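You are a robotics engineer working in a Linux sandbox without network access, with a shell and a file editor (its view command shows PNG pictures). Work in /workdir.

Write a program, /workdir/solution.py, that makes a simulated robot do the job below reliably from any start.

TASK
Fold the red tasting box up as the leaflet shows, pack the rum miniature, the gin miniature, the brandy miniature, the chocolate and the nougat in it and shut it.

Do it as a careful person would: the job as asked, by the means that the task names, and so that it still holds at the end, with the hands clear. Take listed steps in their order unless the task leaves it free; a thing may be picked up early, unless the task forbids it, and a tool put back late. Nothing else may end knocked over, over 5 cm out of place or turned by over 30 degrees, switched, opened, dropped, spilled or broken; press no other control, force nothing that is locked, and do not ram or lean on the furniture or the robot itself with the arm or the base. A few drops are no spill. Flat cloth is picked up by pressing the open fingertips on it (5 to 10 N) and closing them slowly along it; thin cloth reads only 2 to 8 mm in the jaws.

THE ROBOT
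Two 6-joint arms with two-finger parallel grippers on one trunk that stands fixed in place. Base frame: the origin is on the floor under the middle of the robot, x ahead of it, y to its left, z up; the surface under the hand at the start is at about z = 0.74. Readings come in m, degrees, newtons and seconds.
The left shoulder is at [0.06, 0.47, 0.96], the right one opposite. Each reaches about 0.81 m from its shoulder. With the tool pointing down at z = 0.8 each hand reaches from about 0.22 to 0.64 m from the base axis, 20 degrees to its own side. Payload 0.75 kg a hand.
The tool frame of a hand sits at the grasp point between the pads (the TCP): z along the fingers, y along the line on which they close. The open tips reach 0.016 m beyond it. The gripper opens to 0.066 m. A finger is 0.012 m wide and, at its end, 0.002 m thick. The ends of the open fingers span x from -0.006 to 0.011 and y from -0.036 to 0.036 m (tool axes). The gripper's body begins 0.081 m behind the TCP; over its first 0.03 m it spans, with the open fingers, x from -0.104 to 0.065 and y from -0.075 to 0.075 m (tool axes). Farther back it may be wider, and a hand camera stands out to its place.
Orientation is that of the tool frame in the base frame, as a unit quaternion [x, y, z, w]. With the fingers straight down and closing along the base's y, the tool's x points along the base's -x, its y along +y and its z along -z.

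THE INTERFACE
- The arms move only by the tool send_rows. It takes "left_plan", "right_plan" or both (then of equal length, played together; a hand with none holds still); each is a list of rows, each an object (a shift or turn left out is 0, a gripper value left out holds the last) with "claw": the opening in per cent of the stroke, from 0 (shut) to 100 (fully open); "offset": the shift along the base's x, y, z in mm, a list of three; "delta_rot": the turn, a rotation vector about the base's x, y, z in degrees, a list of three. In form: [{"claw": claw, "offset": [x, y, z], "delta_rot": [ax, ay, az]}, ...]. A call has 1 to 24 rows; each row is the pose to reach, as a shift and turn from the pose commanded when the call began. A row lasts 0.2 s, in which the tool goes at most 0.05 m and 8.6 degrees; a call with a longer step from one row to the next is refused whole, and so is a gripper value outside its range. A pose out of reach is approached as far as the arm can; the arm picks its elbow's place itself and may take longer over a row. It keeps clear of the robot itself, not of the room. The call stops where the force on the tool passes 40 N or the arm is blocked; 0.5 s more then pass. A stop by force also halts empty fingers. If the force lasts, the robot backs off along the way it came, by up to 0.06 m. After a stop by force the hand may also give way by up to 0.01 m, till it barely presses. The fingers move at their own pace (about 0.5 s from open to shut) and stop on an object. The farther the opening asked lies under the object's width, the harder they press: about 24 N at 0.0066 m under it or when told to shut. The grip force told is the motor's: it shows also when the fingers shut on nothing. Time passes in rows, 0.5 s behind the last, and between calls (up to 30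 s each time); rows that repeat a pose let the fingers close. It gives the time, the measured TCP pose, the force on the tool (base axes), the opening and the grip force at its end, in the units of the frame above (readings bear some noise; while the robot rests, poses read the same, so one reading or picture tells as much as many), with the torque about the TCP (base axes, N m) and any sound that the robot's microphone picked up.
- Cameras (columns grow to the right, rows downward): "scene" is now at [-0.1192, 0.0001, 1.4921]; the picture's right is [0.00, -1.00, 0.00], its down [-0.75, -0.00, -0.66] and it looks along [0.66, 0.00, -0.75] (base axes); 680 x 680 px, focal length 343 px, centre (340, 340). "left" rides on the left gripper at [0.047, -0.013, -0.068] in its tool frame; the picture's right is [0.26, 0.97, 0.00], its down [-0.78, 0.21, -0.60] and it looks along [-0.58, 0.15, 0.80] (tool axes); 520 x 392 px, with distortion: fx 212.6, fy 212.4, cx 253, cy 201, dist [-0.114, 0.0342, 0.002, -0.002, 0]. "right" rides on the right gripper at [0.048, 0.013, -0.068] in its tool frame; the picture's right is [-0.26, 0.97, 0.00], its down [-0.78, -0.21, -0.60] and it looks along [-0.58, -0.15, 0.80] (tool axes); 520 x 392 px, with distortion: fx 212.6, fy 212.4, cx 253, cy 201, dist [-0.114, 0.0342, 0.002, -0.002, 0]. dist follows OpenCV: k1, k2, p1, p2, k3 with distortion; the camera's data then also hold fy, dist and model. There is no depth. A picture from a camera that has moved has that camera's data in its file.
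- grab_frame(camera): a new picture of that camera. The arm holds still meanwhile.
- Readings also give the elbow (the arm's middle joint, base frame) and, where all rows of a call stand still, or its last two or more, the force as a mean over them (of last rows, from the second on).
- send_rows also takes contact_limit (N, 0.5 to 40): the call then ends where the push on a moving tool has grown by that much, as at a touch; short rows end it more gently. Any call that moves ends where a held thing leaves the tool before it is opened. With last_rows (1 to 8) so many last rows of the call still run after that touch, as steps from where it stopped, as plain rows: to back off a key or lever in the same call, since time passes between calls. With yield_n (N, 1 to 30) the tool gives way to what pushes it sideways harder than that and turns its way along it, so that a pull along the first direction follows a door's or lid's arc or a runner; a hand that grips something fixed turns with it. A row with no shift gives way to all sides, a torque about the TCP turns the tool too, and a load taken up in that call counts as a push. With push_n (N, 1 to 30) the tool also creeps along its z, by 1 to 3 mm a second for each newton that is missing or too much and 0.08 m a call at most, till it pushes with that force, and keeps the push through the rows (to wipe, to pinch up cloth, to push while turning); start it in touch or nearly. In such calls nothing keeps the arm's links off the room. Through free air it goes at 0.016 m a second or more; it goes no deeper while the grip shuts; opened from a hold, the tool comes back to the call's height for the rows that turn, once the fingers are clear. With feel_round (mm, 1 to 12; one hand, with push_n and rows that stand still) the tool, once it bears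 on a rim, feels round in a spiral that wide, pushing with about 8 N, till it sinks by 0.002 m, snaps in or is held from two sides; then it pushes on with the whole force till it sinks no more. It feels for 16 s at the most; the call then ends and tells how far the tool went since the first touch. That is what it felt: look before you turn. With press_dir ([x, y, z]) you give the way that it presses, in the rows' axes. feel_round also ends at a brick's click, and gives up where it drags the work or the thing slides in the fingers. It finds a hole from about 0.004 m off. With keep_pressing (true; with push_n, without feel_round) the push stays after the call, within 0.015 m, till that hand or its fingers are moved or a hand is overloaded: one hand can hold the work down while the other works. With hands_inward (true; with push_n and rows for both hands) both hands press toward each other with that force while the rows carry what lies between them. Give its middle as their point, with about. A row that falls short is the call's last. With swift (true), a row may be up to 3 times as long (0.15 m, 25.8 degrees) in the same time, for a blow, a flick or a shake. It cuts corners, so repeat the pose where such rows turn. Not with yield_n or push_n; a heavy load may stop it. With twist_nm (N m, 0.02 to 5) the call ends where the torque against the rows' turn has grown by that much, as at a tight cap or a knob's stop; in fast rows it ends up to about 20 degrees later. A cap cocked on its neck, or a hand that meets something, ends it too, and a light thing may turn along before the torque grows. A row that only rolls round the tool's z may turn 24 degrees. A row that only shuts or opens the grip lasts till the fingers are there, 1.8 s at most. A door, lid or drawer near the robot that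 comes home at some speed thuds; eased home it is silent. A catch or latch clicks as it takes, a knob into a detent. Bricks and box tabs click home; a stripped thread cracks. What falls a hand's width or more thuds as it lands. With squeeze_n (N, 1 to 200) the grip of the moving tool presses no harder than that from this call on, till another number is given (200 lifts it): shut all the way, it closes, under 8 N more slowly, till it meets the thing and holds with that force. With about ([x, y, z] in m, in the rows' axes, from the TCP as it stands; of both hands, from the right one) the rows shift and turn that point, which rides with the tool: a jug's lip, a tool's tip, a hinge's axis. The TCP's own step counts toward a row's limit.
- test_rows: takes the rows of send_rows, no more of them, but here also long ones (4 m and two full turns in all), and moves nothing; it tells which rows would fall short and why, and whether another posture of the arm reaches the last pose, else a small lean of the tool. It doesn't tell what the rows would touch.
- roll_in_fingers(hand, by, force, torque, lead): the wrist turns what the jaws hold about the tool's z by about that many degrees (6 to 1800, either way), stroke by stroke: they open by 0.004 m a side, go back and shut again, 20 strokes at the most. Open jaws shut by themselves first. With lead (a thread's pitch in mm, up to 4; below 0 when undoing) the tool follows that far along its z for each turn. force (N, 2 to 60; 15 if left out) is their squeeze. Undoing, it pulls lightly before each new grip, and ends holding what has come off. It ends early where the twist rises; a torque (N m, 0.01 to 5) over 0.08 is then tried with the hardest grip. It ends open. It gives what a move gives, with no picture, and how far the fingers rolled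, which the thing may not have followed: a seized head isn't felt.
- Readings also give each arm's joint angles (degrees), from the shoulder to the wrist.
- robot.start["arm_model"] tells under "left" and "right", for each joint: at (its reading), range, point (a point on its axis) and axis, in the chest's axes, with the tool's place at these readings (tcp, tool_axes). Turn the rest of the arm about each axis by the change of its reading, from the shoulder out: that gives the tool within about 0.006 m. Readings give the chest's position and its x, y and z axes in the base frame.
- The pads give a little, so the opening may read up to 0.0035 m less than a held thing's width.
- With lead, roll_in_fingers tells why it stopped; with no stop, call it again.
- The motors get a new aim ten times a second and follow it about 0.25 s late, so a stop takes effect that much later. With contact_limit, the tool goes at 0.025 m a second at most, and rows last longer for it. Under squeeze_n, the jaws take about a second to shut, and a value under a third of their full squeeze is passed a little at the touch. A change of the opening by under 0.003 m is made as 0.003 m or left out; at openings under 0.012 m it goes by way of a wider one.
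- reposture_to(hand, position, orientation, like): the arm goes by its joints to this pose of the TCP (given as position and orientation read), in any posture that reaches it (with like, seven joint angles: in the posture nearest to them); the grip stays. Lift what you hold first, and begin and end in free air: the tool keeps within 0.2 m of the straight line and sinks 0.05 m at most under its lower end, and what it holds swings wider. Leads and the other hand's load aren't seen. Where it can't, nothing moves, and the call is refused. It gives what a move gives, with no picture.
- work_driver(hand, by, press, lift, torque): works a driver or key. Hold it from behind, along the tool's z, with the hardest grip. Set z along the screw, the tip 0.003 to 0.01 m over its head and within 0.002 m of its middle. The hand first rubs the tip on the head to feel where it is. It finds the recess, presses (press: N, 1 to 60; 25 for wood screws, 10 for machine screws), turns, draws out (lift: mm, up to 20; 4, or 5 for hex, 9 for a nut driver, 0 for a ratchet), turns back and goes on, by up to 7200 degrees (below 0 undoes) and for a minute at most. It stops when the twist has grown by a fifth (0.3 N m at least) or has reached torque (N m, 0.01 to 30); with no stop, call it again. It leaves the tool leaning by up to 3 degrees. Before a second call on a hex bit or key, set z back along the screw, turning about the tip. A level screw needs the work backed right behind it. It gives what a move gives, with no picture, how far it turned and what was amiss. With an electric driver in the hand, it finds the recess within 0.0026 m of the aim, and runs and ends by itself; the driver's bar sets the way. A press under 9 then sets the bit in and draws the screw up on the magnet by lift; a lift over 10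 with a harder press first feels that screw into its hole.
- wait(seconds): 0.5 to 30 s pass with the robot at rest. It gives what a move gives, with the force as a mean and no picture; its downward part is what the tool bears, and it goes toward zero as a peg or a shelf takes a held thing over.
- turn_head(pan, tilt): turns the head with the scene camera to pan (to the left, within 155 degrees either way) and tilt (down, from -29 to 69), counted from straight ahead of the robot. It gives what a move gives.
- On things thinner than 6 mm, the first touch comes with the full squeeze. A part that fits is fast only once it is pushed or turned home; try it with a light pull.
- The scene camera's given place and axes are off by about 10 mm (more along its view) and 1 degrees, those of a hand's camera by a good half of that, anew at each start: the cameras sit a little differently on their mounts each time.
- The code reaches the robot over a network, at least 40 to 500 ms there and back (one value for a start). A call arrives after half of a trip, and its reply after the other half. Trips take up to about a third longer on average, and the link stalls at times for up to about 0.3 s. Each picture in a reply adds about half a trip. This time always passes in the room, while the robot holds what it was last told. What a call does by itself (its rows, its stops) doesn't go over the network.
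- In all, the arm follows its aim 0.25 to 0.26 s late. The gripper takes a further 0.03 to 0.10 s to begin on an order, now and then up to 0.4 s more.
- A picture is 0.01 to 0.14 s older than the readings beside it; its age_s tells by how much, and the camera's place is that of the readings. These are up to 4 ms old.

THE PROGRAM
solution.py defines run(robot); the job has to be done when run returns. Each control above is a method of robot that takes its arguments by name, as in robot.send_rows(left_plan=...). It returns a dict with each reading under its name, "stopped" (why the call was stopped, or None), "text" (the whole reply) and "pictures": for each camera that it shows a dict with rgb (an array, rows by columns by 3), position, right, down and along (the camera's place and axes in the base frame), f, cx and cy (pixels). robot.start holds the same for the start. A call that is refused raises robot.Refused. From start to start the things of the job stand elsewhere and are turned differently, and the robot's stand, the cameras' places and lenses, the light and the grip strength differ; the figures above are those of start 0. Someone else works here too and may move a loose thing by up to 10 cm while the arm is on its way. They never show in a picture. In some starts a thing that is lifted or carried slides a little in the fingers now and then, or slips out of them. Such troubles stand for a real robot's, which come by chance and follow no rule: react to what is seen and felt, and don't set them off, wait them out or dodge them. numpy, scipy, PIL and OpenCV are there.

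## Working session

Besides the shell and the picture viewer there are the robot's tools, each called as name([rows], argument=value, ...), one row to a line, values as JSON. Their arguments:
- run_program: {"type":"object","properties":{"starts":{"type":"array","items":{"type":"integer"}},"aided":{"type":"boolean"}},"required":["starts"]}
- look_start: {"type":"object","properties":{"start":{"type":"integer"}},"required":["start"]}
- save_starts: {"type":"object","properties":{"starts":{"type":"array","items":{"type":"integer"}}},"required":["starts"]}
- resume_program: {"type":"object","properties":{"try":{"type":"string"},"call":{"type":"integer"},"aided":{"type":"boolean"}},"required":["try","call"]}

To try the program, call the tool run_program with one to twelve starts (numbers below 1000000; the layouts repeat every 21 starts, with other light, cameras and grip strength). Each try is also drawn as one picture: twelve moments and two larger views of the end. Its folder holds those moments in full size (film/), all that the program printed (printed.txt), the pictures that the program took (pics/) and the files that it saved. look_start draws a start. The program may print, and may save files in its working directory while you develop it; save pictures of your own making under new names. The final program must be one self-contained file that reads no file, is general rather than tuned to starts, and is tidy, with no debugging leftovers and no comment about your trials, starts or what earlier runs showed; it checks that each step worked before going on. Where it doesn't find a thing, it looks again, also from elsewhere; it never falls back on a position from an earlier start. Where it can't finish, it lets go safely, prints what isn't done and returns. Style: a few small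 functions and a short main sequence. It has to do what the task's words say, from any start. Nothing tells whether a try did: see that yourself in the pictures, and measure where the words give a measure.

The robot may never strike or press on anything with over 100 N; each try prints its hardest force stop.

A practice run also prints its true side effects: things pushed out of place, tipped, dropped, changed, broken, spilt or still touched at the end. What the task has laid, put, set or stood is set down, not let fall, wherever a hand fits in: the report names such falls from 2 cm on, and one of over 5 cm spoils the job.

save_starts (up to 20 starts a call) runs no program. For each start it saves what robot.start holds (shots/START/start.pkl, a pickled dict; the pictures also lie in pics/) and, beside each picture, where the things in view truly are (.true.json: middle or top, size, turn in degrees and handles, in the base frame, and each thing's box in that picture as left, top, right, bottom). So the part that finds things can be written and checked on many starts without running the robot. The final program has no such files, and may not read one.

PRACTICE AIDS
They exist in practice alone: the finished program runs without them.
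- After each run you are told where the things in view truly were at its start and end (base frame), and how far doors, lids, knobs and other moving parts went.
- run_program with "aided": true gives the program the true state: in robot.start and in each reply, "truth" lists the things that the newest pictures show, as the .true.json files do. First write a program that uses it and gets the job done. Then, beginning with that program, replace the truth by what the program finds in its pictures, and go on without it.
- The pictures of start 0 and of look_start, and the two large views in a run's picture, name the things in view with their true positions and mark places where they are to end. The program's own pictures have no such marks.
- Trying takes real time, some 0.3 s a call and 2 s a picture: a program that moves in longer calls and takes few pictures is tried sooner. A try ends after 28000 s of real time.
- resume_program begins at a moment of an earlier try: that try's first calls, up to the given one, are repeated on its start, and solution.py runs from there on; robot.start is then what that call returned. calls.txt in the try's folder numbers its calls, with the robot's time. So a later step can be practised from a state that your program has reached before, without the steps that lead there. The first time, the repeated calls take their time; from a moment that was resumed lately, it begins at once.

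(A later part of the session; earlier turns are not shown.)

run_program(starts=[0,2,7,30,10,33,13,5,3,11], aided=true)

```text
start 0: the program ran to its end; ended at 2074 s after 957 calls; force stops 0; side effects: none; picture: runs/085_start0/film.png
truly, at the start (base frame, m): red tasting box middle [0.395, 0.125, 0.741], turned 137.0 degrees; rum miniature middle [0.529, -0.433, 0.75], turned -111.0 degrees; red tasting box inside top [0.394, 0.123, 0.743], turned 137.0 degrees; gin miniature middle [0.375, -0.299, 0.75], turned -10.0 degrees; brandy miniature middle [0.282, -0.233, 0.75], turned 91.0 degrees; chocolate middle [0.371, 0.387, 0.749], turned -27.0 degrees; nougat middle [0.645, 0.408, 0.749], turned 132.0 degrees; red tasting box left lid wing middle [0.345, -0.1, 0.741], turned to 0.0 degrees (shut 90.0, open 0.0); red tasting box lid middle [0.262, -0.02, 0.741], turned to -0.0 degrees (shut 90.0, open 0.0); red tasting box lid flap middle [0.201, -0.087, 0.741], turned to 0.0 degrees (shut 90.0, open 0.0); red tasting box left back ear middle [0.42, -0.034, 0.741], turned to 0.0 degrees (shut 90.0, open 0.0); red tasting box right back ear middle [0.235, 0.136, 0.741], turned to 0.0 degrees (shut 90.0, open 0.0); red tasting box back wall middle [0.327, 0.05, 0.741], turned to -0.0 degrees (shut 90.0, open 0.0); red tasting box right side middle [0.302, 0.21, 0.741], turned to 0.0 degrees (shut 90.0, open 0.0); red tasting box right lid wing middle [0.175, 0.056, 0.741], turned to 0.0 degrees (shut 90.0, open 0.0); red tasting box left side middle [0.488, 0.04, 0.741], turned to 0.0 degrees (shut 90.0, open 0.0)
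truly, at the end (base frame, m): red tasting box middle [0.391, -0.021, 0.741], turned 178.0 degrees; rum miniature middle [0.445, -0.009, 0.753], turned 177.0 degrees; red tasting box inside top [0.391, -0.023, 0.743], turned 178.0 degrees; gin miniature middle [0.338, -0.004, 0.753], turned 179.0 degrees; brandy miniature middle [0.392, -0.006, 0.753], turned 178.0 degrees; chocolate middle [0.434, -0.076, 0.752], turned -1.0 degrees; nougat middle [0.34, -0.072, 0.752], turned 176.0 degrees; red tasting box back wall middle [0.388, -0.098, 0.766], turned to 89.5 degrees (shut 90.0, open 0.0); red tasting box right back ear middle [0.314, -0.091, 0.766], turned to 89.6 degrees (shut 90.0, open 0.0); red tasting box wall top middle [0.394, 0.053, 0.789], turned to 90.9 degrees (shut 90.0, open 0.0); red tasting box front wall middle [0.394, 0.056, 0.766], turned to 89.4 degrees (shut 90.0, open 0.0); red tasting box inner wall middle [0.394, 0.049, 0.766], turned to 88.2 degrees (shut 90.0, open 0.0)
truly, parts that move: red tasting box left lid wing turns from 90 (shut) to 0 (open) degrees: 0 at the start, -0.2 to 140.5 on the way, 87.8 at the end; red tasting box lid turns from 90 (shut) to 0 (open) degrees: -0 at the start, -0 to 93.1 on the way, 93.1 at the end; red tasting box lid flap turns from 90 (shut) to 0 (open) degrees: 0 at the start, 0 to 140.4 on the way, 86.9 at the end; red tasting box left back ear turns from 90 (shut) to 0 (open) degrees: 0 at the start, -7.9 to 150 on the way, 89.6 at the end; red tasting box right back ear turns from 90 (shut) to 0 (open) degrees: 0 at the start, -3.9 to 150.2 on the way, 89.6 at the end; red tasting box back wall turns from 90 (shut) to 0 (open) degrees: -0 at the start, -2.3 to 90.5 on the way, 89.5 at the end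; red tasting box right side turns from 90 (shut) to 0 (open) degrees: 0 at the start, 0 to 137.2 on the way, 89.7 at the end; red tasting box right lid wing turns from 90 (shut) to 0 (open) degrees: 0 at the start, 0 to 138.1 on the way, 87.8 at the end
DONE
0@0 1@34 2@104 3@352 4@421 5@523 6@667 7@693 8@908 fr89 ri91 in88 ba90 nbe90 fbe90 real 1705s (moves 1518 pics 106)

start 2: the program ran to its end; ended at 1841 s after 837 calls; force stops 0; side effects: none; picture: runs/085_start2/film.png
truly, at the start (base frame, m): red tasting box middle [0.405, -0.064, 0.741], turned 36.0 degrees; rum miniature middle [0.299, -0.328, 0.75], turned 13.0 degrees; red tasting box inside top [0.404, -0.063, 0.743], turned 36.0 degrees; gin miniature middle [0.529, -0.354, 0.75], turned 169.0 degrees; brandy miniature middle [0.421, -0.328, 0.75], turned -94.0 degrees; chocolate middle [0.315, 0.365, 0.749], turned -138.0 degrees; nougat middle [0.49, 0.219, 0.749], turned -141.0 degrees; red tasting box back wall middle [0.346, 0.017, 0.741], turned to -0.0 degrees (shut 90.0, open 0.0); red tasting box lid middle [0.29, 0.095, 0.741], turned to -0.0 degrees (shut 90.0, open 0.0); red tasting box right back ear middle [0.448, 0.09, 0.741], turned to 0.0 degrees (shut 90.0, open 0.0); red tasting box right lid wing middle [0.381, 0.165, 0.741], turned to 0.0 degrees (shut 90.0, open 0.0); red tasting box left back ear middle [0.245, -0.057, 0.741], turned to 0.0 degrees (shut 90.0, open 0.0); red tasting box left lid wing middle [0.195, 0.029, 0.741], turned to 0.0 degrees (shut 90.0, open 0.0); red tasting box lid flap middle [0.236, 0.168, 0.741], turned to 0.0 degrees (shut 90.0, open 0.0); red tasting box right side middle [0.507, 0.01, 0.741], turned to 0.0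 degrees (shut 90.0, open 0.0); red tasting box left side middle [0.304, -0.138, 0.741], turned to 0.0 degrees (shut 90.0, open 0.0)
truly, at the end (base frame, m): red tasting box middle [0.389, 0.01, 0.741], turned 2.0 degrees; rum miniature middle [0.444, -0.002, 0.753], turned 2.0 degrees; red tasting box inside top [0.389, 0.012, 0.743], turned 2.0 degrees; gin miniature middle [0.336, -0.004, 0.753], turned 1.0 degrees; brandy miniature middle [0.39, -0.002, 0.753], turned 2.0 degrees; chocolate middle [0.434, 0.065, 0.752], turned -180.0 degrees; nougat middle [0.341, 0.061, 0.752], turned 3.0 degrees; red tasting box lid middle [0.386, 0.111, 0.849], turned to 45.9 degrees (shut 90.0, open 0.0); red tasting box lid flap middle [0.387, 0.084, 0.922], turned to 81.2 degrees (shut 90.0, open 0.0); red tasting box left lid wing middle [0.287, 0.089, 0.851], turned to 81.3 degrees (shut 90.0, open 0.0); red tasting box right lid wing middle [0.486, 0.095, 0.851], turned to 82.3 degrees (shut 90.0, open 0.0); red tasting box back wall middle [0.387, 0.102, 0.76], turned to 49.8 degrees (shut 90.0, open 0.0); red tasting box left back ear middle [0.312, 0.082, 0.766], turned to 87.8 degrees (shut 90.0, open 0.0); red tasting box wall top middle [0.392, -0.063, 0.79], turned to 90.2 degrees (shut 90.0, open 0.0); red tasting box front wall middle [0.392, -0.067, 0.766], turned to 89.4 degrees (shut 90.0, open 0.0); red tasting box right back ear middle [0.462, 0.087, 0.766], turned to 87.8 degrees (shut 90.0, open 0.0)
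truly, parts that move: red tasting box back wall turns from 90 (shut) to 0 (open) degrees: -0 at the start, -1.8 to 90.5 on the way, 49.8 at the end; red tasting box lid turns from 90 (shut) to 0 (open) degrees: -0 at the start, -1.8 to 78.9 on the way, 45.9 at the end; red tasting box right back ear turns from 90 (shut) to 0 (open) degrees: 0 at the start, -7.2 to 150 on the way, 87.8 at the end; red tasting box right lid wing turns from 90 (shut) to 0 (open) degrees: 0 at the start, 0 to 139 on the way, 82.3 at the end; red tasting box left back ear turns from 90 (shut) to 0 (open) degrees: 0 at the start, -4 to 150 on the way, 87.8 at the end; red tasting box left lid wing turns from 90 (shut) to 0 (open) degrees: 0 at the start, 0 to 137.4 on the way, 81.3 at the end; red tasting box lid flap turns from 90 (shut) to 0 (open) degrees: 0 at the start, 0 to 136.9 on the way, 81.2 at the end; red tasting box right side turns from 90 (shut) to 0 (open) degrees: 0 at the start, 0 to 139.4 on the way, 89.3 at the end
FAILED shut the box 837 the box is out of sight
0@0 1@34 2@139 3@271 4@337 5@437 6@602 7@628 8@769 fr89 ri90 ba50 li46 fl81 nbe88 nw81 fbe88 fw82 real 1588s (moves 1419 pics 91)

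start 7: the program ran to its end; ended at 1781 s after 843 calls; force stops 0; side effects: none; picture: runs/085_start7/film.png
truly, at the start (base frame, m): red tasting box middle [0.452, -0.078, 0.741], turned 33.0 degrees; rum miniature middle [0.375, -0.397, 0.75], turned 150.0 degrees; red tasting box inside top [0.451, -0.077, 0.743], turned 33.0 degrees; gin miniature middle [0.593, -0.382, 0.75], turned -75.0 degrees; brandy miniature middle [0.502, -0.48, 0.75], turned -93.0 degrees; chocolate middle [0.421, 0.341, 0.749], turned 3.0 degrees; nougat middle [0.542, 0.3, 0.749], turned -89.0 degrees; red tasting box left front ear middle [0.403, -0.233, 0.741], turned to -0.0 degrees (shut 90.0, open 0.0); red tasting box left side middle [0.347, -0.147, 0.741], turned to 0.0 degrees (shut 90.0, open 0.0); red tasting box left lid wing middle [0.246, 0.025, 0.741], turned to 0.0 degrees (shut 90.0, open 0.0); red tasting box lid middle [0.344, 0.086, 0.741], turned to -0.0 degrees (shut 90.0, open 0.0); red tasting box left back ear middle [0.292, -0.064, 0.741], turned to 0.0 degrees (shut 90.0, open 0.0); red tasting box back wall middle [0.396, 0.006, 0.741], turned to -0.0 degrees (shut 90.0, open 0.0); red tasting box lid flap middle [0.294, 0.162, 0.741], turned to 0.0 degrees (shut 90.0, open 0.0); red tasting box front wall middle [0.507, -0.162, 0.741], turned to -0.0 degrees (shut 90.0, open 0.0); red tasting box wall top middle [0.522, -0.185, 0.741], turned to -0.0 degrees (shut 90.0, open 0.0)
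truly, at the end (base frame, m): red tasting box middle [0.397, 0.009, 0.741], turned 1.0 degrees; rum miniature middle [0.453, -0.003, 0.753], turned 2.0 degrees; red tasting box inside top [0.397, 0.011, 0.743], turned 1.0 degrees; gin miniature middle [0.342, -0.008, 0.753], turned 1.0 degrees; brandy miniature middle [0.398, -0.006, 0.753], turned 1.0 degrees; chocolate middle [0.441, 0.063, 0.752], turned -179.0 degrees; nougat middle [0.348, 0.061, 0.752], turned 2.0 degrees; red tasting box back wall middle [0.395, 0.086, 0.766], turned to 89.6 degrees (shut 90.0, open 0.0); red tasting box left back ear middle [0.321, 0.081, 0.766], turned to 89.6 degrees (shut 90.0, open 0.0); red tasting box wall top middle [0.399, -0.064, 0.789], turned to 92.2 degrees (shut 90.0, open 0.0); red tasting box front wall middle [0.399, -0.068, 0.766], turned to 89.4 degrees (shut 90.0, open 0.0); red tasting box right back ear middle [0.47, 0.084, 0.766], turned to 89.6 degrees (shut 90.0, open 0.0); red tasting box inner wall middle [0.399, -0.061, 0.766], turned to 86.9 degrees (shut 90.0, open 0.0)
truly, parts that move: red tasting box left front ear turns from 90 (shut) to 0 (open) degrees: -0 at the start, -3.9 to 150.5 on the way, 89.6 at the end; red tasting box left side turns from 90 (shut) to 0 (open) degrees: 0 at the start, 0 to 137.3 on the way, 89.6 at the end; red tasting box left lid wing turns from 90 (shut) to 0 (open) degrees: 0 at the start, 0 to 137.4 on the way, 87.8 at the end; red tasting box lid turns from 90 (shut) to 0 (open) degrees: -0 at the start, -0.4 to 93.2 on the way, 93.1 at the end; red tasting box left back ear turns from 90 (shut) to 0 (open) degrees: 0 at the start, -4.1 to 150.1 on the way, 89.6 at the end; red tasting box back wall turns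 from 90 (shut) to 0 (open) degrees: -0 at the start, -1.3 to 90.5 on the way, 89.6 at the end; red tasting box lid flap turns from 90 (shut) to 0 (open) degrees: 0 at the start, 0 to 138.4 on the way, 87 at the end; red tasting box front wall turns from 90 (shut) to 0 (open) degrees: -0 at the start, -1 to 90.6 on the way, 89.4 at the end
DONE
0@0 1@34 2@104 3@262 4@328 5@436 6@590 7@615 8@797 fr89 ri92 in87 ba90 nbe90 fbe90 real 1514s (moves 1342 pics 93)

start 30: the program ran to its end; ended at 1511 s after 775 calls; force stops 0; side effects: none; picture: runs/085_start30/film.png
truly, at the start (base frame, m): red tasting box middle [0.33, -0.185, 0.741], turned 17.0 degrees; rum miniature middle [0.291, -0.429, 0.75], turned 5.0 degrees; red tasting box inside top [0.33, -0.183, 0.743], turned 17.0 degrees; gin miniature middle [0.514, -0.401, 0.75], turned -101.0 degrees; brandy miniature middle [0.279, -0.581, 0.75], turned -58.0 degrees; chocolate middle [0.246, 0.242, 0.749], turned 32.0 degrees; nougat middle [0.466, 0.258, 0.749], turned 96.0 degrees; red tasting box lid middle [0.274, 0.003, 0.741], turned to -0.0 degrees (shut 90.0, open 0.0); red tasting box back wall middle [0.301, -0.088, 0.741], turned to -0.0 degrees (shut 90.0, open 0.0); red tasting box lid flap middle [0.248, 0.091, 0.741], turned to 0.0 degrees (shut 90.0, open 0.0); red tasting box right lid wing middle [0.384, 0.039, 0.741], turned to 0.0 degrees (shut 90.0, open 0.0); red tasting box left lid wing middle [0.163, -0.027, 0.741], turned to 0.0 degrees (shut 90.0, open 0.0); red tasting box right back ear middle [0.422, -0.053, 0.741], turned to 0.0 degrees (shut 90.0, open 0.0); red tasting box left back ear middle [0.181, -0.125, 0.741], turned to 0.0 degrees (shut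 90.0, open 0.0); red tasting box right side middle [0.451, -0.149, 0.741], turned to 0.0 degrees (shut 90.0, open 0.0); red tasting box left side middle [0.21, -0.221, 0.741], turned to 0.0 degrees (shut 90.0, open 0.0)
truly, at the end (base frame, m): red tasting box middle [0.383, -0.002, 0.741], turned 3.0 degrees; rum miniature middle [0.439, -0.013, 0.753], turned 3.0 degrees; red tasting box inside top [0.383, -0.001, 0.743], turned 3.0 degrees; gin miniature middle [0.331, -0.018, 0.753], turned 2.0 degrees; brandy miniature middle [0.385, -0.017, 0.753], turned 3.0 degrees; chocolate middle [0.426, 0.052, 0.752], turned 2.0 degrees; nougat middle [0.332, 0.047, 0.752], turned 4.0 degrees; red tasting box wall top middle [0.387, -0.076, 0.789], turned to 92.0 degrees (shut 90.0, open 0.0); red tasting box back wall middle [0.379, 0.074, 0.766], turned to 89.6 degrees (shut 90.0, open 0.0); red tasting box left back ear middle [0.304, 0.067, 0.766], turned to 89.6 degrees (shut 90.0, open 0.0); red tasting box front wall middle [0.387, -0.079, 0.766], turned to 89.4 degrees (shut 90.0, open 0.0); red tasting box inner wall middle [0.387, -0.072, 0.766], turned to 87.1 degrees (shut 90.0, open 0.0); red tasting box right back ear middle [0.454, 0.075, 0.766], turned to 89.6 degrees (shut 90.0, open 0.0); red tasting box lid flap middle [0.387, -0.068, 0.764], turned to 87.3 degrees (shut 90.0, open 0.0)
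truly, parts that move: red tasting box lid turns from 90 (shut) to 0 (open) degrees: -0 at the start, -1.3 to 92.8 on the way, 92.8 at the end; red tasting box back wall turns from 90 (shut) to 0 (open) degrees: -0 at the start, -2.5 to 90.5 on the way, 89.6 at the end; red tasting box lid flap turns from 90 (shut) to 0 (open) degrees: 0 at the start, 0 to 137.8 on the way, 87.3 at the end; red tasting box right lid wing turns from 90 (shut) to 0 (open) degrees: 0 at the start, 0 to 139.9 on the way, 87.8 at the end; red tasting box left lid wing turns from 90 (shut) to 0 (open) degrees: 0 at the start, 0 to 137.6 on the way, 87.8 at the end; red tasting box right back ear turns from 90 (shut) to 0 (open) degrees: 0 at the start, -7.4 to 149.2 on the way, 89.6 at the end; red tasting box left back ear turns from 90 (shut) to 0 (open) degrees: 0 at the start, -4.4 to 149 on the way, 89.6 at the end; red tasting box right side turns from 90 (shut) to 0 (open) degrees: 0 at the start, 0 to 139.5 on the way, 89.5 at the end
DONE
0@0 1@34 2@122 3@220 4@292 5@424 6@552 7@578 8@728 fr89 ri92 in87 ba90 fl87 nbe90 fbe90 real 1327s (moves 1186 pics 66)

start 10: the program ran to its end; ended at 1675 s after 852 calls; force stops 0; side effects: none; picture: runs/085_start10/film.png
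truly, at the start (base frame, m): red tasting box middle [0.33, -0.012, 0.741], turned 25.0 degrees; rum miniature middle [0.278, -0.242, 0.75], turned -102.0 degrees; red tasting box inside top [0.329, -0.011, 0.743], turned 25.0 degrees; gin miniature middle [0.437, -0.333, 0.75], turned -48.0 degrees; brandy miniature middle [0.246, -0.389, 0.75], turned 156.0 degrees; chocolate middle [0.367, 0.34, 0.749], turned 111.0 degrees; nougat middle [0.496, 0.434, 0.749], turned 41.0 degrees; red tasting box inner wall middle [0.396, -0.153, 0.741], turned to -0.0 degrees (shut 90.0, open 0.0); red tasting box wall top middle [0.384, -0.128, 0.741], turned to -0.0 degrees (shut 90.0, open 0.0); red tasting box front wall middle [0.373, -0.104, 0.741], turned to -0.0 degrees (shut 90.0, open 0.0); red tasting box back wall middle [0.287, 0.079, 0.741], turned to -0.0 degrees (shut 90.0, open 0.0); red tasting box left front ear middle [0.26, -0.158, 0.741], turned to -0.0 degrees (shut 90.0, open 0.0); red tasting box lid middle [0.247, 0.165, 0.741], turned to -0.0 degrees (shut 90.0, open 0.0); red tasting box right front ear middle [0.487, -0.052, 0.741], turned to -0.0 degrees (shut 90.0, open 0.0); red tasting box left back ear middle [0.174, 0.025, 0.741], turned to 0.0 degrees (shut 90.0, open 0.0); red tasting box right back ear middle [0.401, 0.132, 0.741], turned to 0.0 degrees (shut 90.0, open 0.0)
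truly, at the end (base frame, m): red tasting box middle [0.395, -0.001, 0.741], turned 5.0 degrees; rum miniature middle [0.451, -0.01, 0.753], turned 6.0 degrees; red tasting box inside top [0.395, 0.0, 0.743], turned 5.0 degrees; gin miniature middle [0.344, -0.02, 0.753], turned 3.0 degrees; brandy miniature middle [0.399, -0.013, 0.753], turned 5.0 degrees; chocolate middle [0.438, 0.056, 0.752], turned -176.0 degrees; nougat middle [0.344, 0.048, 0.752], turned 6.0 degrees; red tasting box wall top middle [0.401, -0.075, 0.789], turned to 92.1 degrees (shut 90.0, open 0.0); red tasting box back wall middle [0.389, 0.075, 0.766], turned to 90.0 degrees (shut 90.0, open 0.0); red tasting box front wall middle [0.402, -0.078, 0.766], turned to 89.4 degrees (shut 90.0, open 0.0); red tasting box left back ear middle [0.315, 0.066, 0.765], turned to 89.6 degrees (shut 90.0, open 0.0); red tasting box inner wall middle [0.401, -0.071, 0.766], turned to 87.0 degrees (shut 90.0, open 0.0); red tasting box lid flap middle [0.401, -0.067, 0.763], turned to 87.5 degrees (shut 90.0, open 0.0); red tasting box right back ear middle [0.464, 0.078, 0.766], turned to 89.6 degrees (shut 90.0, open 0.0)
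truly, parts that move: red tasting box inner wall turns from 90 (shut) to 0 (open) degrees: -0 at the start, -0 to 133.2 on the way, 87 at the end; red tasting box wall top turns from 90 (shut) to 0 (open) degrees: -0 at the start, -0.2 to 93.8 on the way, 92.1 at the end; red tasting box front wall turns from 90 (shut) to 0 (open) degrees: -0 at the start, -1.7 to 90.6 on the way, 89.4 at the end; red tasting box back wall turns from 90 (shut) to 0 (open) degrees: -0 at the start, -2.7 to 90.5 on the way, 90 at the end; red tasting box left front ear turns from 90 (shut) to 0 (open) degrees: -0 at the start, -3.9 to 149.7 on the way, 89.6 at the end; red tasting box lid turns from 90 (shut) to 0 (open) degrees: -0 at the start, -0.2 to 92.7 on the way, 92.7 at the end; red tasting box right front ear turns from 90 (shut) to 0 (open) degrees: -0 at the start, -9 to 149.3 on the way, 89.6 at the end; red tasting box left back ear turns from 90 (shut) to 0 (open) degrees: 0 at the start, -4 to 149.4 on the way, 89.6 at the end
DONE
0@0 1@34 2@124 3@248 4@318 5@424 6@564 7@589 8@805 fr89 ri92 in87 ba90 fl88 nbe90 fbe90 real 1473s (moves 1313 pics 85)

start 33: the program ran to its end; ended at 1780 s after 836 calls; force stops 0; side effects: none; picture: runs/085_start33/film.png
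truly, at the start (base frame, m): red tasting box middle [0.37, 0.004, 0.741], turned -13.0 degrees; rum miniature middle [0.236, -0.177, 0.75], turned 20.0 degrees; red tasting box inside top [0.371, 0.006, 0.743], turned -13.0 degrees; gin miniature middle [0.453, -0.271, 0.75], turned -128.0 degrees; brandy miniature middle [0.309, -0.329, 0.75], turned 50.0 degrees; chocolate middle [0.486, 0.378, 0.749], turned -20.0 degrees; nougat middle [0.544, 0.483, 0.749], turned 127.0 degrees; red tasting box left back ear middle [0.272, 0.131, 0.741], turned to 0.0 degrees (shut 90.0, open 0.0); red tasting box back wall middle [0.394, 0.102, 0.741], turned to -0.0 degrees (shut 90.0, open 0.0); red tasting box left lid wing middle [0.305, 0.225, 0.741], turned to 0.0 degrees (shut 90.0, open 0.0); red tasting box lid middle [0.416, 0.195, 0.741], turned to 0.0 degrees (shut 90.0, open 0.0); red tasting box wall top middle [0.34, -0.12, 0.741], turned to -0.0 degrees (shut 90.0, open 0.0); red tasting box inner wall middle [0.334, -0.146, 0.741], turned to -0.0 degrees (shut 90.0, open 0.0); red tasting box front wall middle [0.347, -0.094, 0.741], turned to -0.0 degrees (shut 90.0, open 0.0); red tasting box left side middle [0.248, 0.034, 0.741], turned to 0.0 degrees (shut 90.0, open 0.0); red tasting box left front ear middle [0.224, -0.066, 0.741], turned to -0.0 degrees (shut 90.0, open 0.0)
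truly, at the end (base frame, m): red tasting box middle [0.389, 0.016, 0.741], turned 2.0 degrees; rum miniature middle [0.443, 0.005, 0.753], turned 2.0 degrees; gin miniature middle [0.336, -0.003, 0.753], turned 2.0 degrees; brandy miniature middle [0.391, 0.003, 0.753], turned 3.0 degrees; chocolate middle [0.434, 0.071, 0.752], turned -178.0 degrees; nougat middle [0.339, 0.067, 0.752], turned 3.0 degrees; red tasting box back wall middle [0.385, 0.093, 0.766], turned to 89.9 degrees (shut 90.0, open 0.0); red tasting box left back ear middle [0.311, 0.086, 0.766], turned to 89.6 degrees (shut 90.0, open 0.0); red tasting box wall top middle [0.392, -0.058, 0.789], turned to 91.6 degrees (shut 90.0, open 0.0); red tasting box right back ear middle [0.46, 0.092, 0.766], turned to 89.6 degrees (shut 90.0, open 0.0); red tasting box front wall middle [0.392, -0.061, 0.766], turned to 89.4 degrees (shut 90.0, open 0.0); red tasting box inner wall middle [0.391, -0.054, 0.766], turned to 87.5 degrees (shut 90.0, open 0.0)
truly, parts that move: red tasting box left back ear turns from 90 (shut) to 0 (open) degrees: 0 at the start, -4.3 to 149.6 on the way, 89.6 at the end; red tasting box back wall turns from 90 (shut) to 0 (open) degrees: -0 at the start, -2.2 to 90.5 on the way, 89.9 at the end; red tasting box left lid wing turns from 90 (shut) to 0 (open) degrees: 0 at the start, 0 to 137 on the way, 87.8 at the end; red tasting box lid turns from 90 (shut) to 0 (open) degrees: 0 at the start, -1 to 92.7 on the way, 92.7 at the end; red tasting box wall top turns from 90 (shut) to 0 (open) degrees: -0 at the start, -0.9 to 93.7 on the way, 91.6 at the end; red tasting box inner wall turns from 90 (shut) to 0 (open) degrees: -0 at the start, -0 to 131.1 on the way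, 87.5 at the end; red tasting box front wall turns from 90 (shut) to 0 (open) degrees: -0 at the start, -1.3 to 90.7 on the way, 89.4 at the end; red tasting box left side turns from 90 (shut) to 0 (open) degrees: 0 at the start, 0 to 137.4 on the way, 89.5 at the end
DONE
0@0 1@34 2@99 3@260 4@327 5@427 6@592 7@618 8@792 fr89 ri92 in88 ba90 nbe90 fbe90 real 1526s (moves 1361 pics 90)

start 13: the program ran to its end; ended at 1554 s after 777 calls; force stops 1, the hardest at 57 N; side effects: none; picture: runs/085_start13/film.png
truly, at the start (base frame, m): red tasting box middle [0.316, -0.079, 0.741], turned -2.0 degrees; rum miniature middle [0.243, -0.39, 0.75], turned -27.0 degrees; red tasting box inside top [0.316, -0.077, 0.743], turned -2.0 degrees; gin miniature middle [0.549, -0.314, 0.75], turned 102.0 degrees; brandy miniature middle [0.399, -0.473, 0.75], turned 94.0 degrees; chocolate middle [0.368, 0.368, 0.749], turned -67.0 degrees; nougat middle [0.507, 0.199, 0.749], turned 90.0 degrees; red tasting box back wall middle [0.32, 0.022, 0.741], turned to -0.0 degrees (shut 90.0, open 0.0); red tasting box right back ear middle [0.446, 0.016, 0.741], turned to 0.0 degrees (shut 90.0, open 0.0); red tasting box lid middle [0.324, 0.118, 0.741], turned to 0.0 degrees (shut 90.0, open 0.0); red tasting box inner wall middle [0.31, -0.233, 0.741], turned to -0.0 degrees (shut 90.0, open 0.0); red tasting box right side middle [0.442, -0.084, 0.741], turned to 0.0 degrees (shut 90.0, open 0.0); red tasting box right front ear middle [0.437, -0.186, 0.741], turned to -0.0 degrees (shut 90.0, open 0.0); red tasting box right lid wing middle [0.44, 0.116, 0.741], turned to 0.0 degrees (shut 90.0, open 0.0); red tasting box wall top middle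 [0.311, -0.207, 0.741], turned to -0.0 degrees (shut 90.0, open 0.0); red tasting box front wall middle [0.312, -0.179, 0.741], turned to -0.0 degrees (shut 90.0, open 0.0)
truly, at the end (base frame, m): red tasting box middle [0.382, 0.015, 0.741], turned 2.0 degrees; rum miniature middle [0.437, 0.003, 0.753], turned 3.0 degrees; red tasting box inside top [0.381, 0.016, 0.743], turned 2.0 degrees; gin miniature middle [0.328, -0.002, 0.753], turned 2.0 degrees; brandy miniature middle [0.383, 0.0, 0.753], turned 2.0 degrees; chocolate middle [0.428, 0.07, 0.752], turned -178.0 degrees; nougat middle [0.334, 0.065, 0.752], turned -177.0 degrees; red tasting box back wall middle [0.379, 0.091, 0.766], turned to 90.1 degrees (shut 90.0, open 0.0); red tasting box left back ear middle [0.304, 0.085, 0.766], turned to 89.7 degrees (shut 90.0, open 0.0); red tasting box wall top middle [0.384, -0.059, 0.789], turned to 91.1 degrees (shut 90.0, open 0.0); red tasting box right back ear middle [0.454, 0.091, 0.766], turned to 89.7 degrees (shut 90.0, open 0.0); red tasting box front wall middle [0.384, -0.062, 0.766], turned to 89.4 degrees (shut 90.0, open 0.0); red tasting box inner wall middle [0.384, -0.055, 0.766], turned to 88.0 degrees (shut 90.0, open 0.0)
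truly, parts that move: red tasting box back wall turns from 90 (shut) to 0 (open) degrees: -0 at the start, -1.6 to 90.5 on the way, 90.1 at the end; red tasting box right back ear turns from 90 (shut) to 0 (open) degrees: 0 at the start, -7.1 to 150.1 on the way, 89.7 at the end; red tasting box lid turns from 90 (shut) to 0 (open) degrees: 0 at the start, -1.3 to 92.6 on the way, 92.6 at the end; red tasting box inner wall turns from 90 (shut) to 0 (open) degrees: -0 at the start, -0 to 129.9 on the way, 88 at the end; red tasting box right side turns from 90 (shut) to 0 (open) degrees: 0 at the start, 0 to 139.4 on the way, 89.5 at the end; red tasting box right front ear turns from 90 (shut) to 0 (open) degrees: -0 at the start, -6.9 to 149.3 on the way, 89.6 at the end; red tasting box right lid wing turns from 90 (shut) to 0 (open) degrees: 0 at the start, 0 to 140.2 on the way, 87.8 at the end; red tasting box wall top turns from 90 (shut) to 0 (open) degrees: -0 at the start, -0.9 to 92.8 on the way, 91.1 at the end
DONE
0@0 1@34 2@123 3@221 4@291 5@394 6@558 7@583 8@731 fr89 ri91 in88 ba90 nbe90 fbe90 real 1335s (moves 1189 pics 70)

start 5: the program ran to its end; ended at 1807 s after 786 calls; force stops 0; side effects: none; picture: runs/085_start5/film.png
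truly, at the start (base frame, m): red tasting box middle [0.446, -0.106, 0.741], turned 9.0 degrees; rum miniature middle [0.483, -0.345, 0.75], turned 98.0 degrees; red tasting box inside top [0.446, -0.104, 0.743], turned 9.0 degrees; gin miniature middle [0.356, -0.429, 0.75], turned -160.0 degrees; brandy miniature middle [0.618, -0.385, 0.75], turned -114.0 degrees; chocolate middle [0.573, 0.247, 0.749], turned 84.0 degrees; nougat middle [0.37, 0.284, 0.749], turned 143.0 degrees; red tasting box left front ear middle [0.339, -0.227, 0.741], turned to -0.0 degrees (shut 90.0, open 0.0); red tasting box left lid wing middle [0.301, 0.072, 0.741], turned to 0.0 degrees (shut 90.0, open 0.0); red tasting box lid middle [0.415, 0.088, 0.741], turned to 0.0 degrees (shut 90.0, open 0.0); red tasting box inner wall middle [0.471, -0.259, 0.741], turned to -0.0 degrees (shut 90.0, open 0.0); red tasting box wall top middle [0.467, -0.233, 0.741], turned to -0.0 degrees (shut 90.0, open 0.0); red tasting box lid flap middle [0.4, 0.178, 0.741], turned to 0.0 degrees (shut 90.0, open 0.0); red tasting box left back ear middle [0.306, -0.027, 0.741], turned to 0.0 degrees (shut 90.0, open 0.0); red tasting box front wall middle [0.462, -0.206, 0.741], turned to -0.0 degrees (shut 90.0, open 0.0); red tasting box back wall middle [0.43, -0.007, 0.741], turned to -0.0 degrees (shut 90.0, open 0.0)
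truly, at the end (base frame, m): red tasting box middle [0.392, 0.007, 0.741], turned 1.0 degrees; rum miniature middle [0.446, -0.005, 0.753], turned 3.0 degrees; red tasting box inside top [0.392, 0.008, 0.743], turned 1.0 degrees; gin miniature middle [0.34, -0.007, 0.753], turned 0.0 degrees; brandy miniature middle [0.394, -0.007, 0.753], turned 2.0 degrees; chocolate middle [0.439, 0.061, 0.752], turned -179.0 degrees; nougat middle [0.343, 0.059, 0.752], turned -178.0 degrees; red tasting box back wall middle [0.39, 0.083, 0.766], turned to 89.6 degrees (shut 90.0, open 0.0); red tasting box left back ear middle [0.315, 0.078, 0.766], turned to 89.6 degrees (shut 90.0, open 0.0); red tasting box wall top middle [0.394, -0.067, 0.789], turned to 92.2 degrees (shut 90.0, open 0.0); red tasting box front wall middle [0.394, -0.07, 0.766], turned to 89.4 degrees (shut 90.0, open 0.0); red tasting box right back ear middle [0.465, 0.082, 0.766], turned to 89.6 degrees (shut 90.0, open 0.0); red tasting box inner wall middle [0.394, -0.063, 0.766], turned to 86.9 degrees (shut 90.0, open 0.0)
truly, parts that move: red tasting box left front ear turns from 90 (shut) to 0 (open) degrees: -0 at the start, -3.7 to 149.9 on the way, 89.6 at the end; red tasting box left lid wing turns from 90 (shut) to 0 (open) degrees: 0 at the start, 0 to 136.8 on the way, 87.8 at the end; red tasting box lid turns from 90 (shut) to 0 (open) degrees: 0 at the start, -1.1 to 93.1 on the way, 93.1 at the end; red tasting box inner wall turns from 90 (shut) to 0 (open) degrees: -0 at the start, -0 to 133.4 on the way, 86.9 at the end; red tasting box wall top turns from 90 (shut) to 0 (open) degrees: -0 at the start, -0.9 to 94 on the way, 92.2 at the end; red tasting box lid flap turns from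 90 (shut) to 0 (open) degrees: 0 at the start, 0 to 137.9 on the way, 87 at the end; red tasting box left back ear turns from 90 (shut) to 0 (open) degrees: 0 at the start, -3.8 to 149.6 on the way, 89.6 at the end; red tasting box front wall turns from 90 (shut) to 0 (open) degrees: -0 at the start, -1 to 90.6 on the way, 89.4 at the end
DONE
0@0 1@34 2@123 3@245 4@312 5@411 6@577 7@603 8@742 fr89 ri92 in87 ba90 nbe90 fbe90 real 1509s (moves 1337 pics 97)

start 3: the program ran to its end; ended at 1660 s after 779 calls; force stops 0; side effects: none; picture: runs/085_start3/film.png
truly, at the start (base frame, m): red tasting box middle [0.428, -0.013, 0.741], turned 26.0 degrees; rum miniature middle [0.328, -0.3, 0.75], turned 148.0 degrees; red tasting box inside top [0.427, -0.012, 0.743], turned 26.0 degrees; gin miniature middle [0.655, -0.208, 0.75], turned -54.0 degrees; brandy miniature middle [0.304, -0.435, 0.75], turned 155.0 degrees; chocolate middle [0.37, 0.347, 0.749], turned 138.0 degrees; nougat middle [0.421, 0.486, 0.749], turned 125.0 degrees; red tasting box left front ear middle [0.36, -0.161, 0.741], turned to -0.0 degrees (shut 90.0, open 0.0); red tasting box inner wall middle [0.496, -0.153, 0.741], turned to -0.0 degrees (shut 90.0, open 0.0); red tasting box wall top middle [0.484, -0.129, 0.741], turned to -0.0 degrees (shut 90.0, open 0.0); red tasting box front wall middle [0.472, -0.104, 0.741], turned to -0.0 degrees (shut 90.0, open 0.0); red tasting box lid middle [0.342, 0.163, 0.741], turned to -0.0 degrees (shut 90.0, open 0.0); red tasting box left side middle [0.315, -0.069, 0.741], turned to 0.0 degrees (shut 90.0, open 0.0); red tasting box back wall middle [0.383, 0.077, 0.741], turned to -0.0 degrees (shut 90.0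, open 0.0); red tasting box left lid wing middle [0.237, 0.115, 0.741], turned to 0.0 degrees (shut 90.0, open 0.0); red tasting box left back ear middle [0.271, 0.021, 0.741], turned to 0.0 degrees (shut 90.0, open 0.0)
truly, at the end (base frame, m): red tasting box middle [0.384, 0.008, 0.741], turned 2.0 degrees; rum miniature middle [0.441, -0.002, 0.753], turned 2.0 degrees; red tasting box inside top [0.384, 0.01, 0.743], turned 2.0 degrees; gin miniature middle [0.331, -0.007, 0.753], turned 0.0 degrees; brandy miniature middle [0.386, -0.006, 0.753], turned 2.0 degrees; chocolate middle [0.43, 0.063, 0.752], turned -178.0 degrees; nougat middle [0.335, 0.06, 0.752], turned -178.0 degrees; red tasting box back wall middle [0.381, 0.085, 0.766], turned to 90.2 degrees (shut 90.0, open 0.0); red tasting box left back ear middle [0.307, 0.079, 0.766], turned to 89.7 degrees (shut 90.0, open 0.0); red tasting box wall top middle [0.387, -0.065, 0.789], turned to 93.1 degrees (shut 90.0, open 0.0); red tasting box front wall middle [0.387, -0.068, 0.766], turned to 89.4 degrees (shut 90.0, open 0.0); red tasting box right back ear middle [0.456, 0.084, 0.766], turned to 89.7 degrees (shut 90.0, open 0.0); red tasting box inner wall middle [0.387, -0.061, 0.766], turned to 86.1 degrees (shut 90.0, open 0.0)
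truly, parts that move: red tasting box left front ear turns from 90 (shut) to 0 (open) degrees: -0 at the start, -3.7 to 149.5 on the way, 89.6 at the end; red tasting box inner wall turns from 90 (shut) to 0 (open) degrees: -0 at the start, -0 to 135.7 on the way, 86.1 at the end; red tasting box wall top turns from 90 (shut) to 0 (open) degrees: -0 at the start, -1 to 95 on the way, 93.1 at the end; red tasting box front wall turns from 90 (shut) to 0 (open) degrees: -0 at the start, -0.9 to 90.6 on the way, 89.4 at the end; red tasting box lid turns from 90 (shut) to 0 (open) degrees: -0 at the start, -0.4 to 92.5 on the way, 92.5 at the end; red tasting box left side turns from 90 (shut) to 0 (open) degrees: 0 at the start, 0 to 137.1 on the way, 89.7 at the end; red tasting box back wall turns from 90 (shut) to 0 (open) degrees: -0 at the start, -2.6 to 90.5 on the way, 90.2 at the end; red tasting box left lid wing turns from 90 (shut) to 0 (open) degrees: 0 at the start, 0 to 137.6 on the way, 87.8 at the end
DONE
0@0 1@34 2@100 3@208 4@281 5@395 6@551 7@577 8@733 fr89 ri93 in86 ba90 nbe90 fbe90 real 1446s (moves 1297 pics 85)

start 11: the program ran to its end; ended at 1501 s after 761 calls; force stops 0; side effects: none; picture: runs/085_start11/film.png
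truly, at the start (base frame, m): red tasting box middle [0.367, -0.079, 0.741], turned 10.0 degrees; rum miniature middle [0.306, -0.328, 0.75], turned -7.0 degrees; red tasting box inside top [0.367, -0.078, 0.743], turned 10.0 degrees; gin miniature middle [0.379, -0.48, 0.75], turned -165.0 degrees; brandy miniature middle [0.652, -0.219, 0.75], turned -85.0 degrees; chocolate middle [0.321, 0.316, 0.749], turned -39.0 degrees; nougat middle [0.526, 0.458, 0.749], turned 14.0 degrees; red tasting box lid middle [0.332, 0.114, 0.741], turned to 0.0 degrees (shut 90.0, open 0.0); red tasting box lid flap middle [0.316, 0.203, 0.741], turned to 0.0 degrees (shut 90.0, open 0.0); red tasting box back wall middle [0.349, 0.02, 0.741], turned to -0.0 degrees (shut 90.0, open 0.0); red tasting box right lid wing middle [0.445, 0.137, 0.741], turned to 0.0 degrees (shut 90.0, open 0.0); red tasting box left lid wing middle [0.218, 0.096, 0.741], turned to 0.0 degrees (shut 90.0, open 0.0); red tasting box right back ear middle [0.473, 0.042, 0.741], turned to 0.0 degrees (shut 90.0, open 0.0); red tasting box inner wall middle [0.395, -0.232, 0.741], turned to -0.0 degrees (shut 90.0, open 0.0); red tasting box left back ear middle [0.226, -0.003, 0.741], turned to 0.0 degrees (shut 90.0, open 0.0); red tasting box wall top middle [0.39, -0.205, 0.741], turned to -0.0 degrees (shut 90.0, open 0.0)
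truly, at the end (base frame, m): red tasting box middle [0.389, 0.0, 0.741], turned 2.0 degrees; rum miniature middle [0.446, -0.011, 0.753], turned 1.0 degrees; red tasting box inside top [0.389, 0.001, 0.743], turned 2.0 degrees; gin miniature middle [0.337, -0.014, 0.753], turned 1.0 degrees; brandy miniature middle [0.391, -0.013, 0.753], turned 2.0 degrees; chocolate middle [0.437, 0.054, 0.752], turned -180.0 degrees; nougat middle [0.342, 0.051, 0.752], turned 2.0 degrees; red tasting box wall top middle [0.391, -0.074, 0.789], turned to 92.1 degrees (shut 90.0, open 0.0); red tasting box back wall middle [0.387, 0.076, 0.766], turned to 90.2 degrees (shut 90.0, open 0.0); red tasting box left back ear middle [0.312, 0.07, 0.766], turned to 89.7 degrees (shut 90.0, open 0.0); red tasting box front wall middle [0.392, -0.077, 0.766], turned to 89.4 degrees (shut 90.0, open 0.0); red tasting box inner wall middle [0.391, -0.07, 0.766], turned to 87.1 degrees (shut 90.0, open 0.0); red tasting box right back ear middle [0.461, 0.075, 0.766], turned to 89.7 degrees (shut 90.0, open 0.0)
truly, parts that move: red tasting box lid turns from 90 (shut) to 0 (open) degrees: 0 at the start, -1.2 to 92.3 on the way, 92.3 at the end; red tasting box lid flap turns from 90 (shut) to 0 (open) degrees: 0 at the start, 0 to 137.5 on the way, 87.9 at the end; red tasting box back wall turns from 90 (shut) to 0 (open) degrees: -0 at the start, -1.3 to 90.5 on the way, 90.2 at the end; red tasting box right lid wing turns from 90 (shut) to 0 (open) degrees: 0 at the start, 0 to 141.8 on the way, 87.8 at the end; red tasting box left lid wing turns from 90 (shut) to 0 (open) degrees: 0 at the start, 0 to 137.5 on the way, 87.8 at the end; red tasting box right back ear turns from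 90 (shut) to 0 (open) degrees: 0 at the start, -7.4 to 149.5 on the way, 89.7 at the end; red tasting box inner wall turns from 90 (shut) to 0 (open) degrees: -0 at the start, -0 to 132 on the way, 87.1 at the end; red tasting box left back ear turns from 90 (shut) to 0 (open) degrees: 0 at the start, -3.4 to 149.9 on the way, 89.7 at the end
DONE
0@0 1@34 2@93 3@237 4@303 5@404 6@545 7@570 8@716 fr89 ri92 in87 ba90 nbe90 fbe90 real 1305s (moves 1167 pics 69)
```

```bash
cd /workdir; python3 sm.py 085 | cut -c1-220 | head -120
```

```text
## 085_start0 DONE 0@0 1@34 2@104 3@352 4@421 5@523 6@667 7@693 8@908 fr89 ri91 in88 ba90 nbe90 fbe90 real 1705s (moves 1518 pics 106)
[0] [1] t u t u t u t u [2] b b b b b b b b !153:bring:the box won't slide to its place b b b b b b p b b p b p O b p p p O [3] b e [4] p p O L rf ro L <507 click, click> [5] p p p O p p O b p p O [6] b [7] t u t u t u t
## 085_start10 DONE 0@0 1@34 2@124 3@248 4@318 5@424 6@564 7@589 8@805 fr89 ri92 in87 ba90 fl88 nbe90 fbe90 real 1473s (moves 1313 pics 85)
[0] [1] t !43:check_held:the brandy miniature isn't in the fingers u t u t u t u [2] b b p p p O b p p O [3] b e [4] p p O L rf ro L <404 click, click> [5] p p p O p p O b p p O [6] b [7] t u t u t u t u t u [8] sw tw tf
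## 085_start11 DONE 0@0 1@34 2@93 3@237 4@303 5@404 6@545 7@570 8@716 fr89 ri92 in87 ba90 nbe90 fbe90 real 1305s (moves 1167 pics 69)
[0] [1] t u t u t u [2] b b p p O b b p p p b O [3] b e [4] p p O L rf ro L <387 click, click> [5] p p p O p p O b p p O [6] b [7] t u t u t u t u t u [8] sw tw tf
## 085_start13 DONE 0@0 1@34 2@123 3@221 4@291 5@394 6@558 7@583 8@731 fr89 ri91 in88 ba90 nbe90 fbe90 real 1335s (moves 1189 pics 70)
[0] [1] t !39:go:(right hand):  57 N  u t u t u t u [2] b p p O b p p O [3] b e [4] p p O L rf ro L <375 click, click> [5] p p p b O p p O b p p O [6] b [7] t u t u t u t u t u [8] sw tw tf
## 085_start2 FAILED shut the box 837 the box is out of sight 0@0 1@34 2@139 3@271 4@337 5@437 6@602 7@628 8@769 fr89 ri90 ba50 li46 fl81 nbe88 nw81 fbe88 fw82 real 1588s (moves 1419 pics 91)
[0] [1] t !37:sight:the chocolate isn't where it was nosight37 u t u t u t u t u [2] b b p p O b b p p p O [3] b e [4] p p O L rf ro L <421 click, click> [5] p p b p p O p p O b p p O [6] b [7] t u t u t u t u t u [8] sw
## 085_start3 DONE 0@0 1@34 2@100 3@208 4@281 5@395 6@551 7@577 8@733 fr89 ri93 in86 ba90 nbe90 fbe90 real 1446s (moves 1297 pics 85)
[0] [1] t u t u t u [2] b p p O b p p p O [3] b e [4] p p O L rf ro L <375 click, click> [5] p p p b O p p O b p p O [6] b [7] t u t u t u t u t u [8] sw tw tf
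## 085_start30 DONE 0@0 1@34 2@122 3@220 4@292 5@424 6@552 7@578 8@728 fr89 ri92 in87 ba90 fl87 nbe90 fbe90 real 1327s (moves 1186 pics 66)
[0] [1] t !51:check_held:the brandy miniature isn't in the fingers u t u t u t u [2] b p p O b p p O [3] b e [4] p O b p O L rf ro L <404 click, click> [5] p p O p p O b p p O [6] b [7] t u t u t u t u t u [8] sw tw tf
## 085_start33 DONE 0@0 1@34 2@99 3@260 4@327 5@427 6@592 7@618 8@792 fr89 ri92 in88 ba90 nbe90 fbe90 real 1526s (moves 1361 pics 90)
[0] [1] t u t u t u t u [2] b p b p p b O b p p p p O [3] b e [4] p p O L rf ro L <409 click, click> [5] p p p p p O b p p O b p p O [6] b [7] t u t u t u t <725 thud stopped in row > !728:check_held:the chocolate isn't 
## 085_start5 DONE 0@0 1@34 2@123 3@245 4@312 5@411 6@577 7@603 8@742 fr89 ri92 in87 ba90 nbe90 fbe90 real 1509s (moves 1337 pics 97)
[0] [1] t u t u t u t !100:check_held:the chocolate isn't in the fingers u [2] b p p O b p p p b O [3] b e [4] p p O L rf ro L <392 click, click> [5] p p p p b O p p O b p p O [6] b [7] t u t u t u t u t u [8] sw tw tf
## 085_start7 DONE 0@0 1@34 2@104 3@262 4@328 5@436 6@590 7@615 8@797 fr89 ri92 in87 ba90 nbe90 fbe90 real 1514s (moves 1342 pics 93)
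[0] [1] t u t u t u t u [2] b p b p p b O b b p p p O [3] b e [4] p p b O L rf ro L <418 click, click> [5] p p p b O p p O b p p O [6] b [7] t !618:sight:the rum miniature isn't where it was nosight618 u t u t u t u t u 
```

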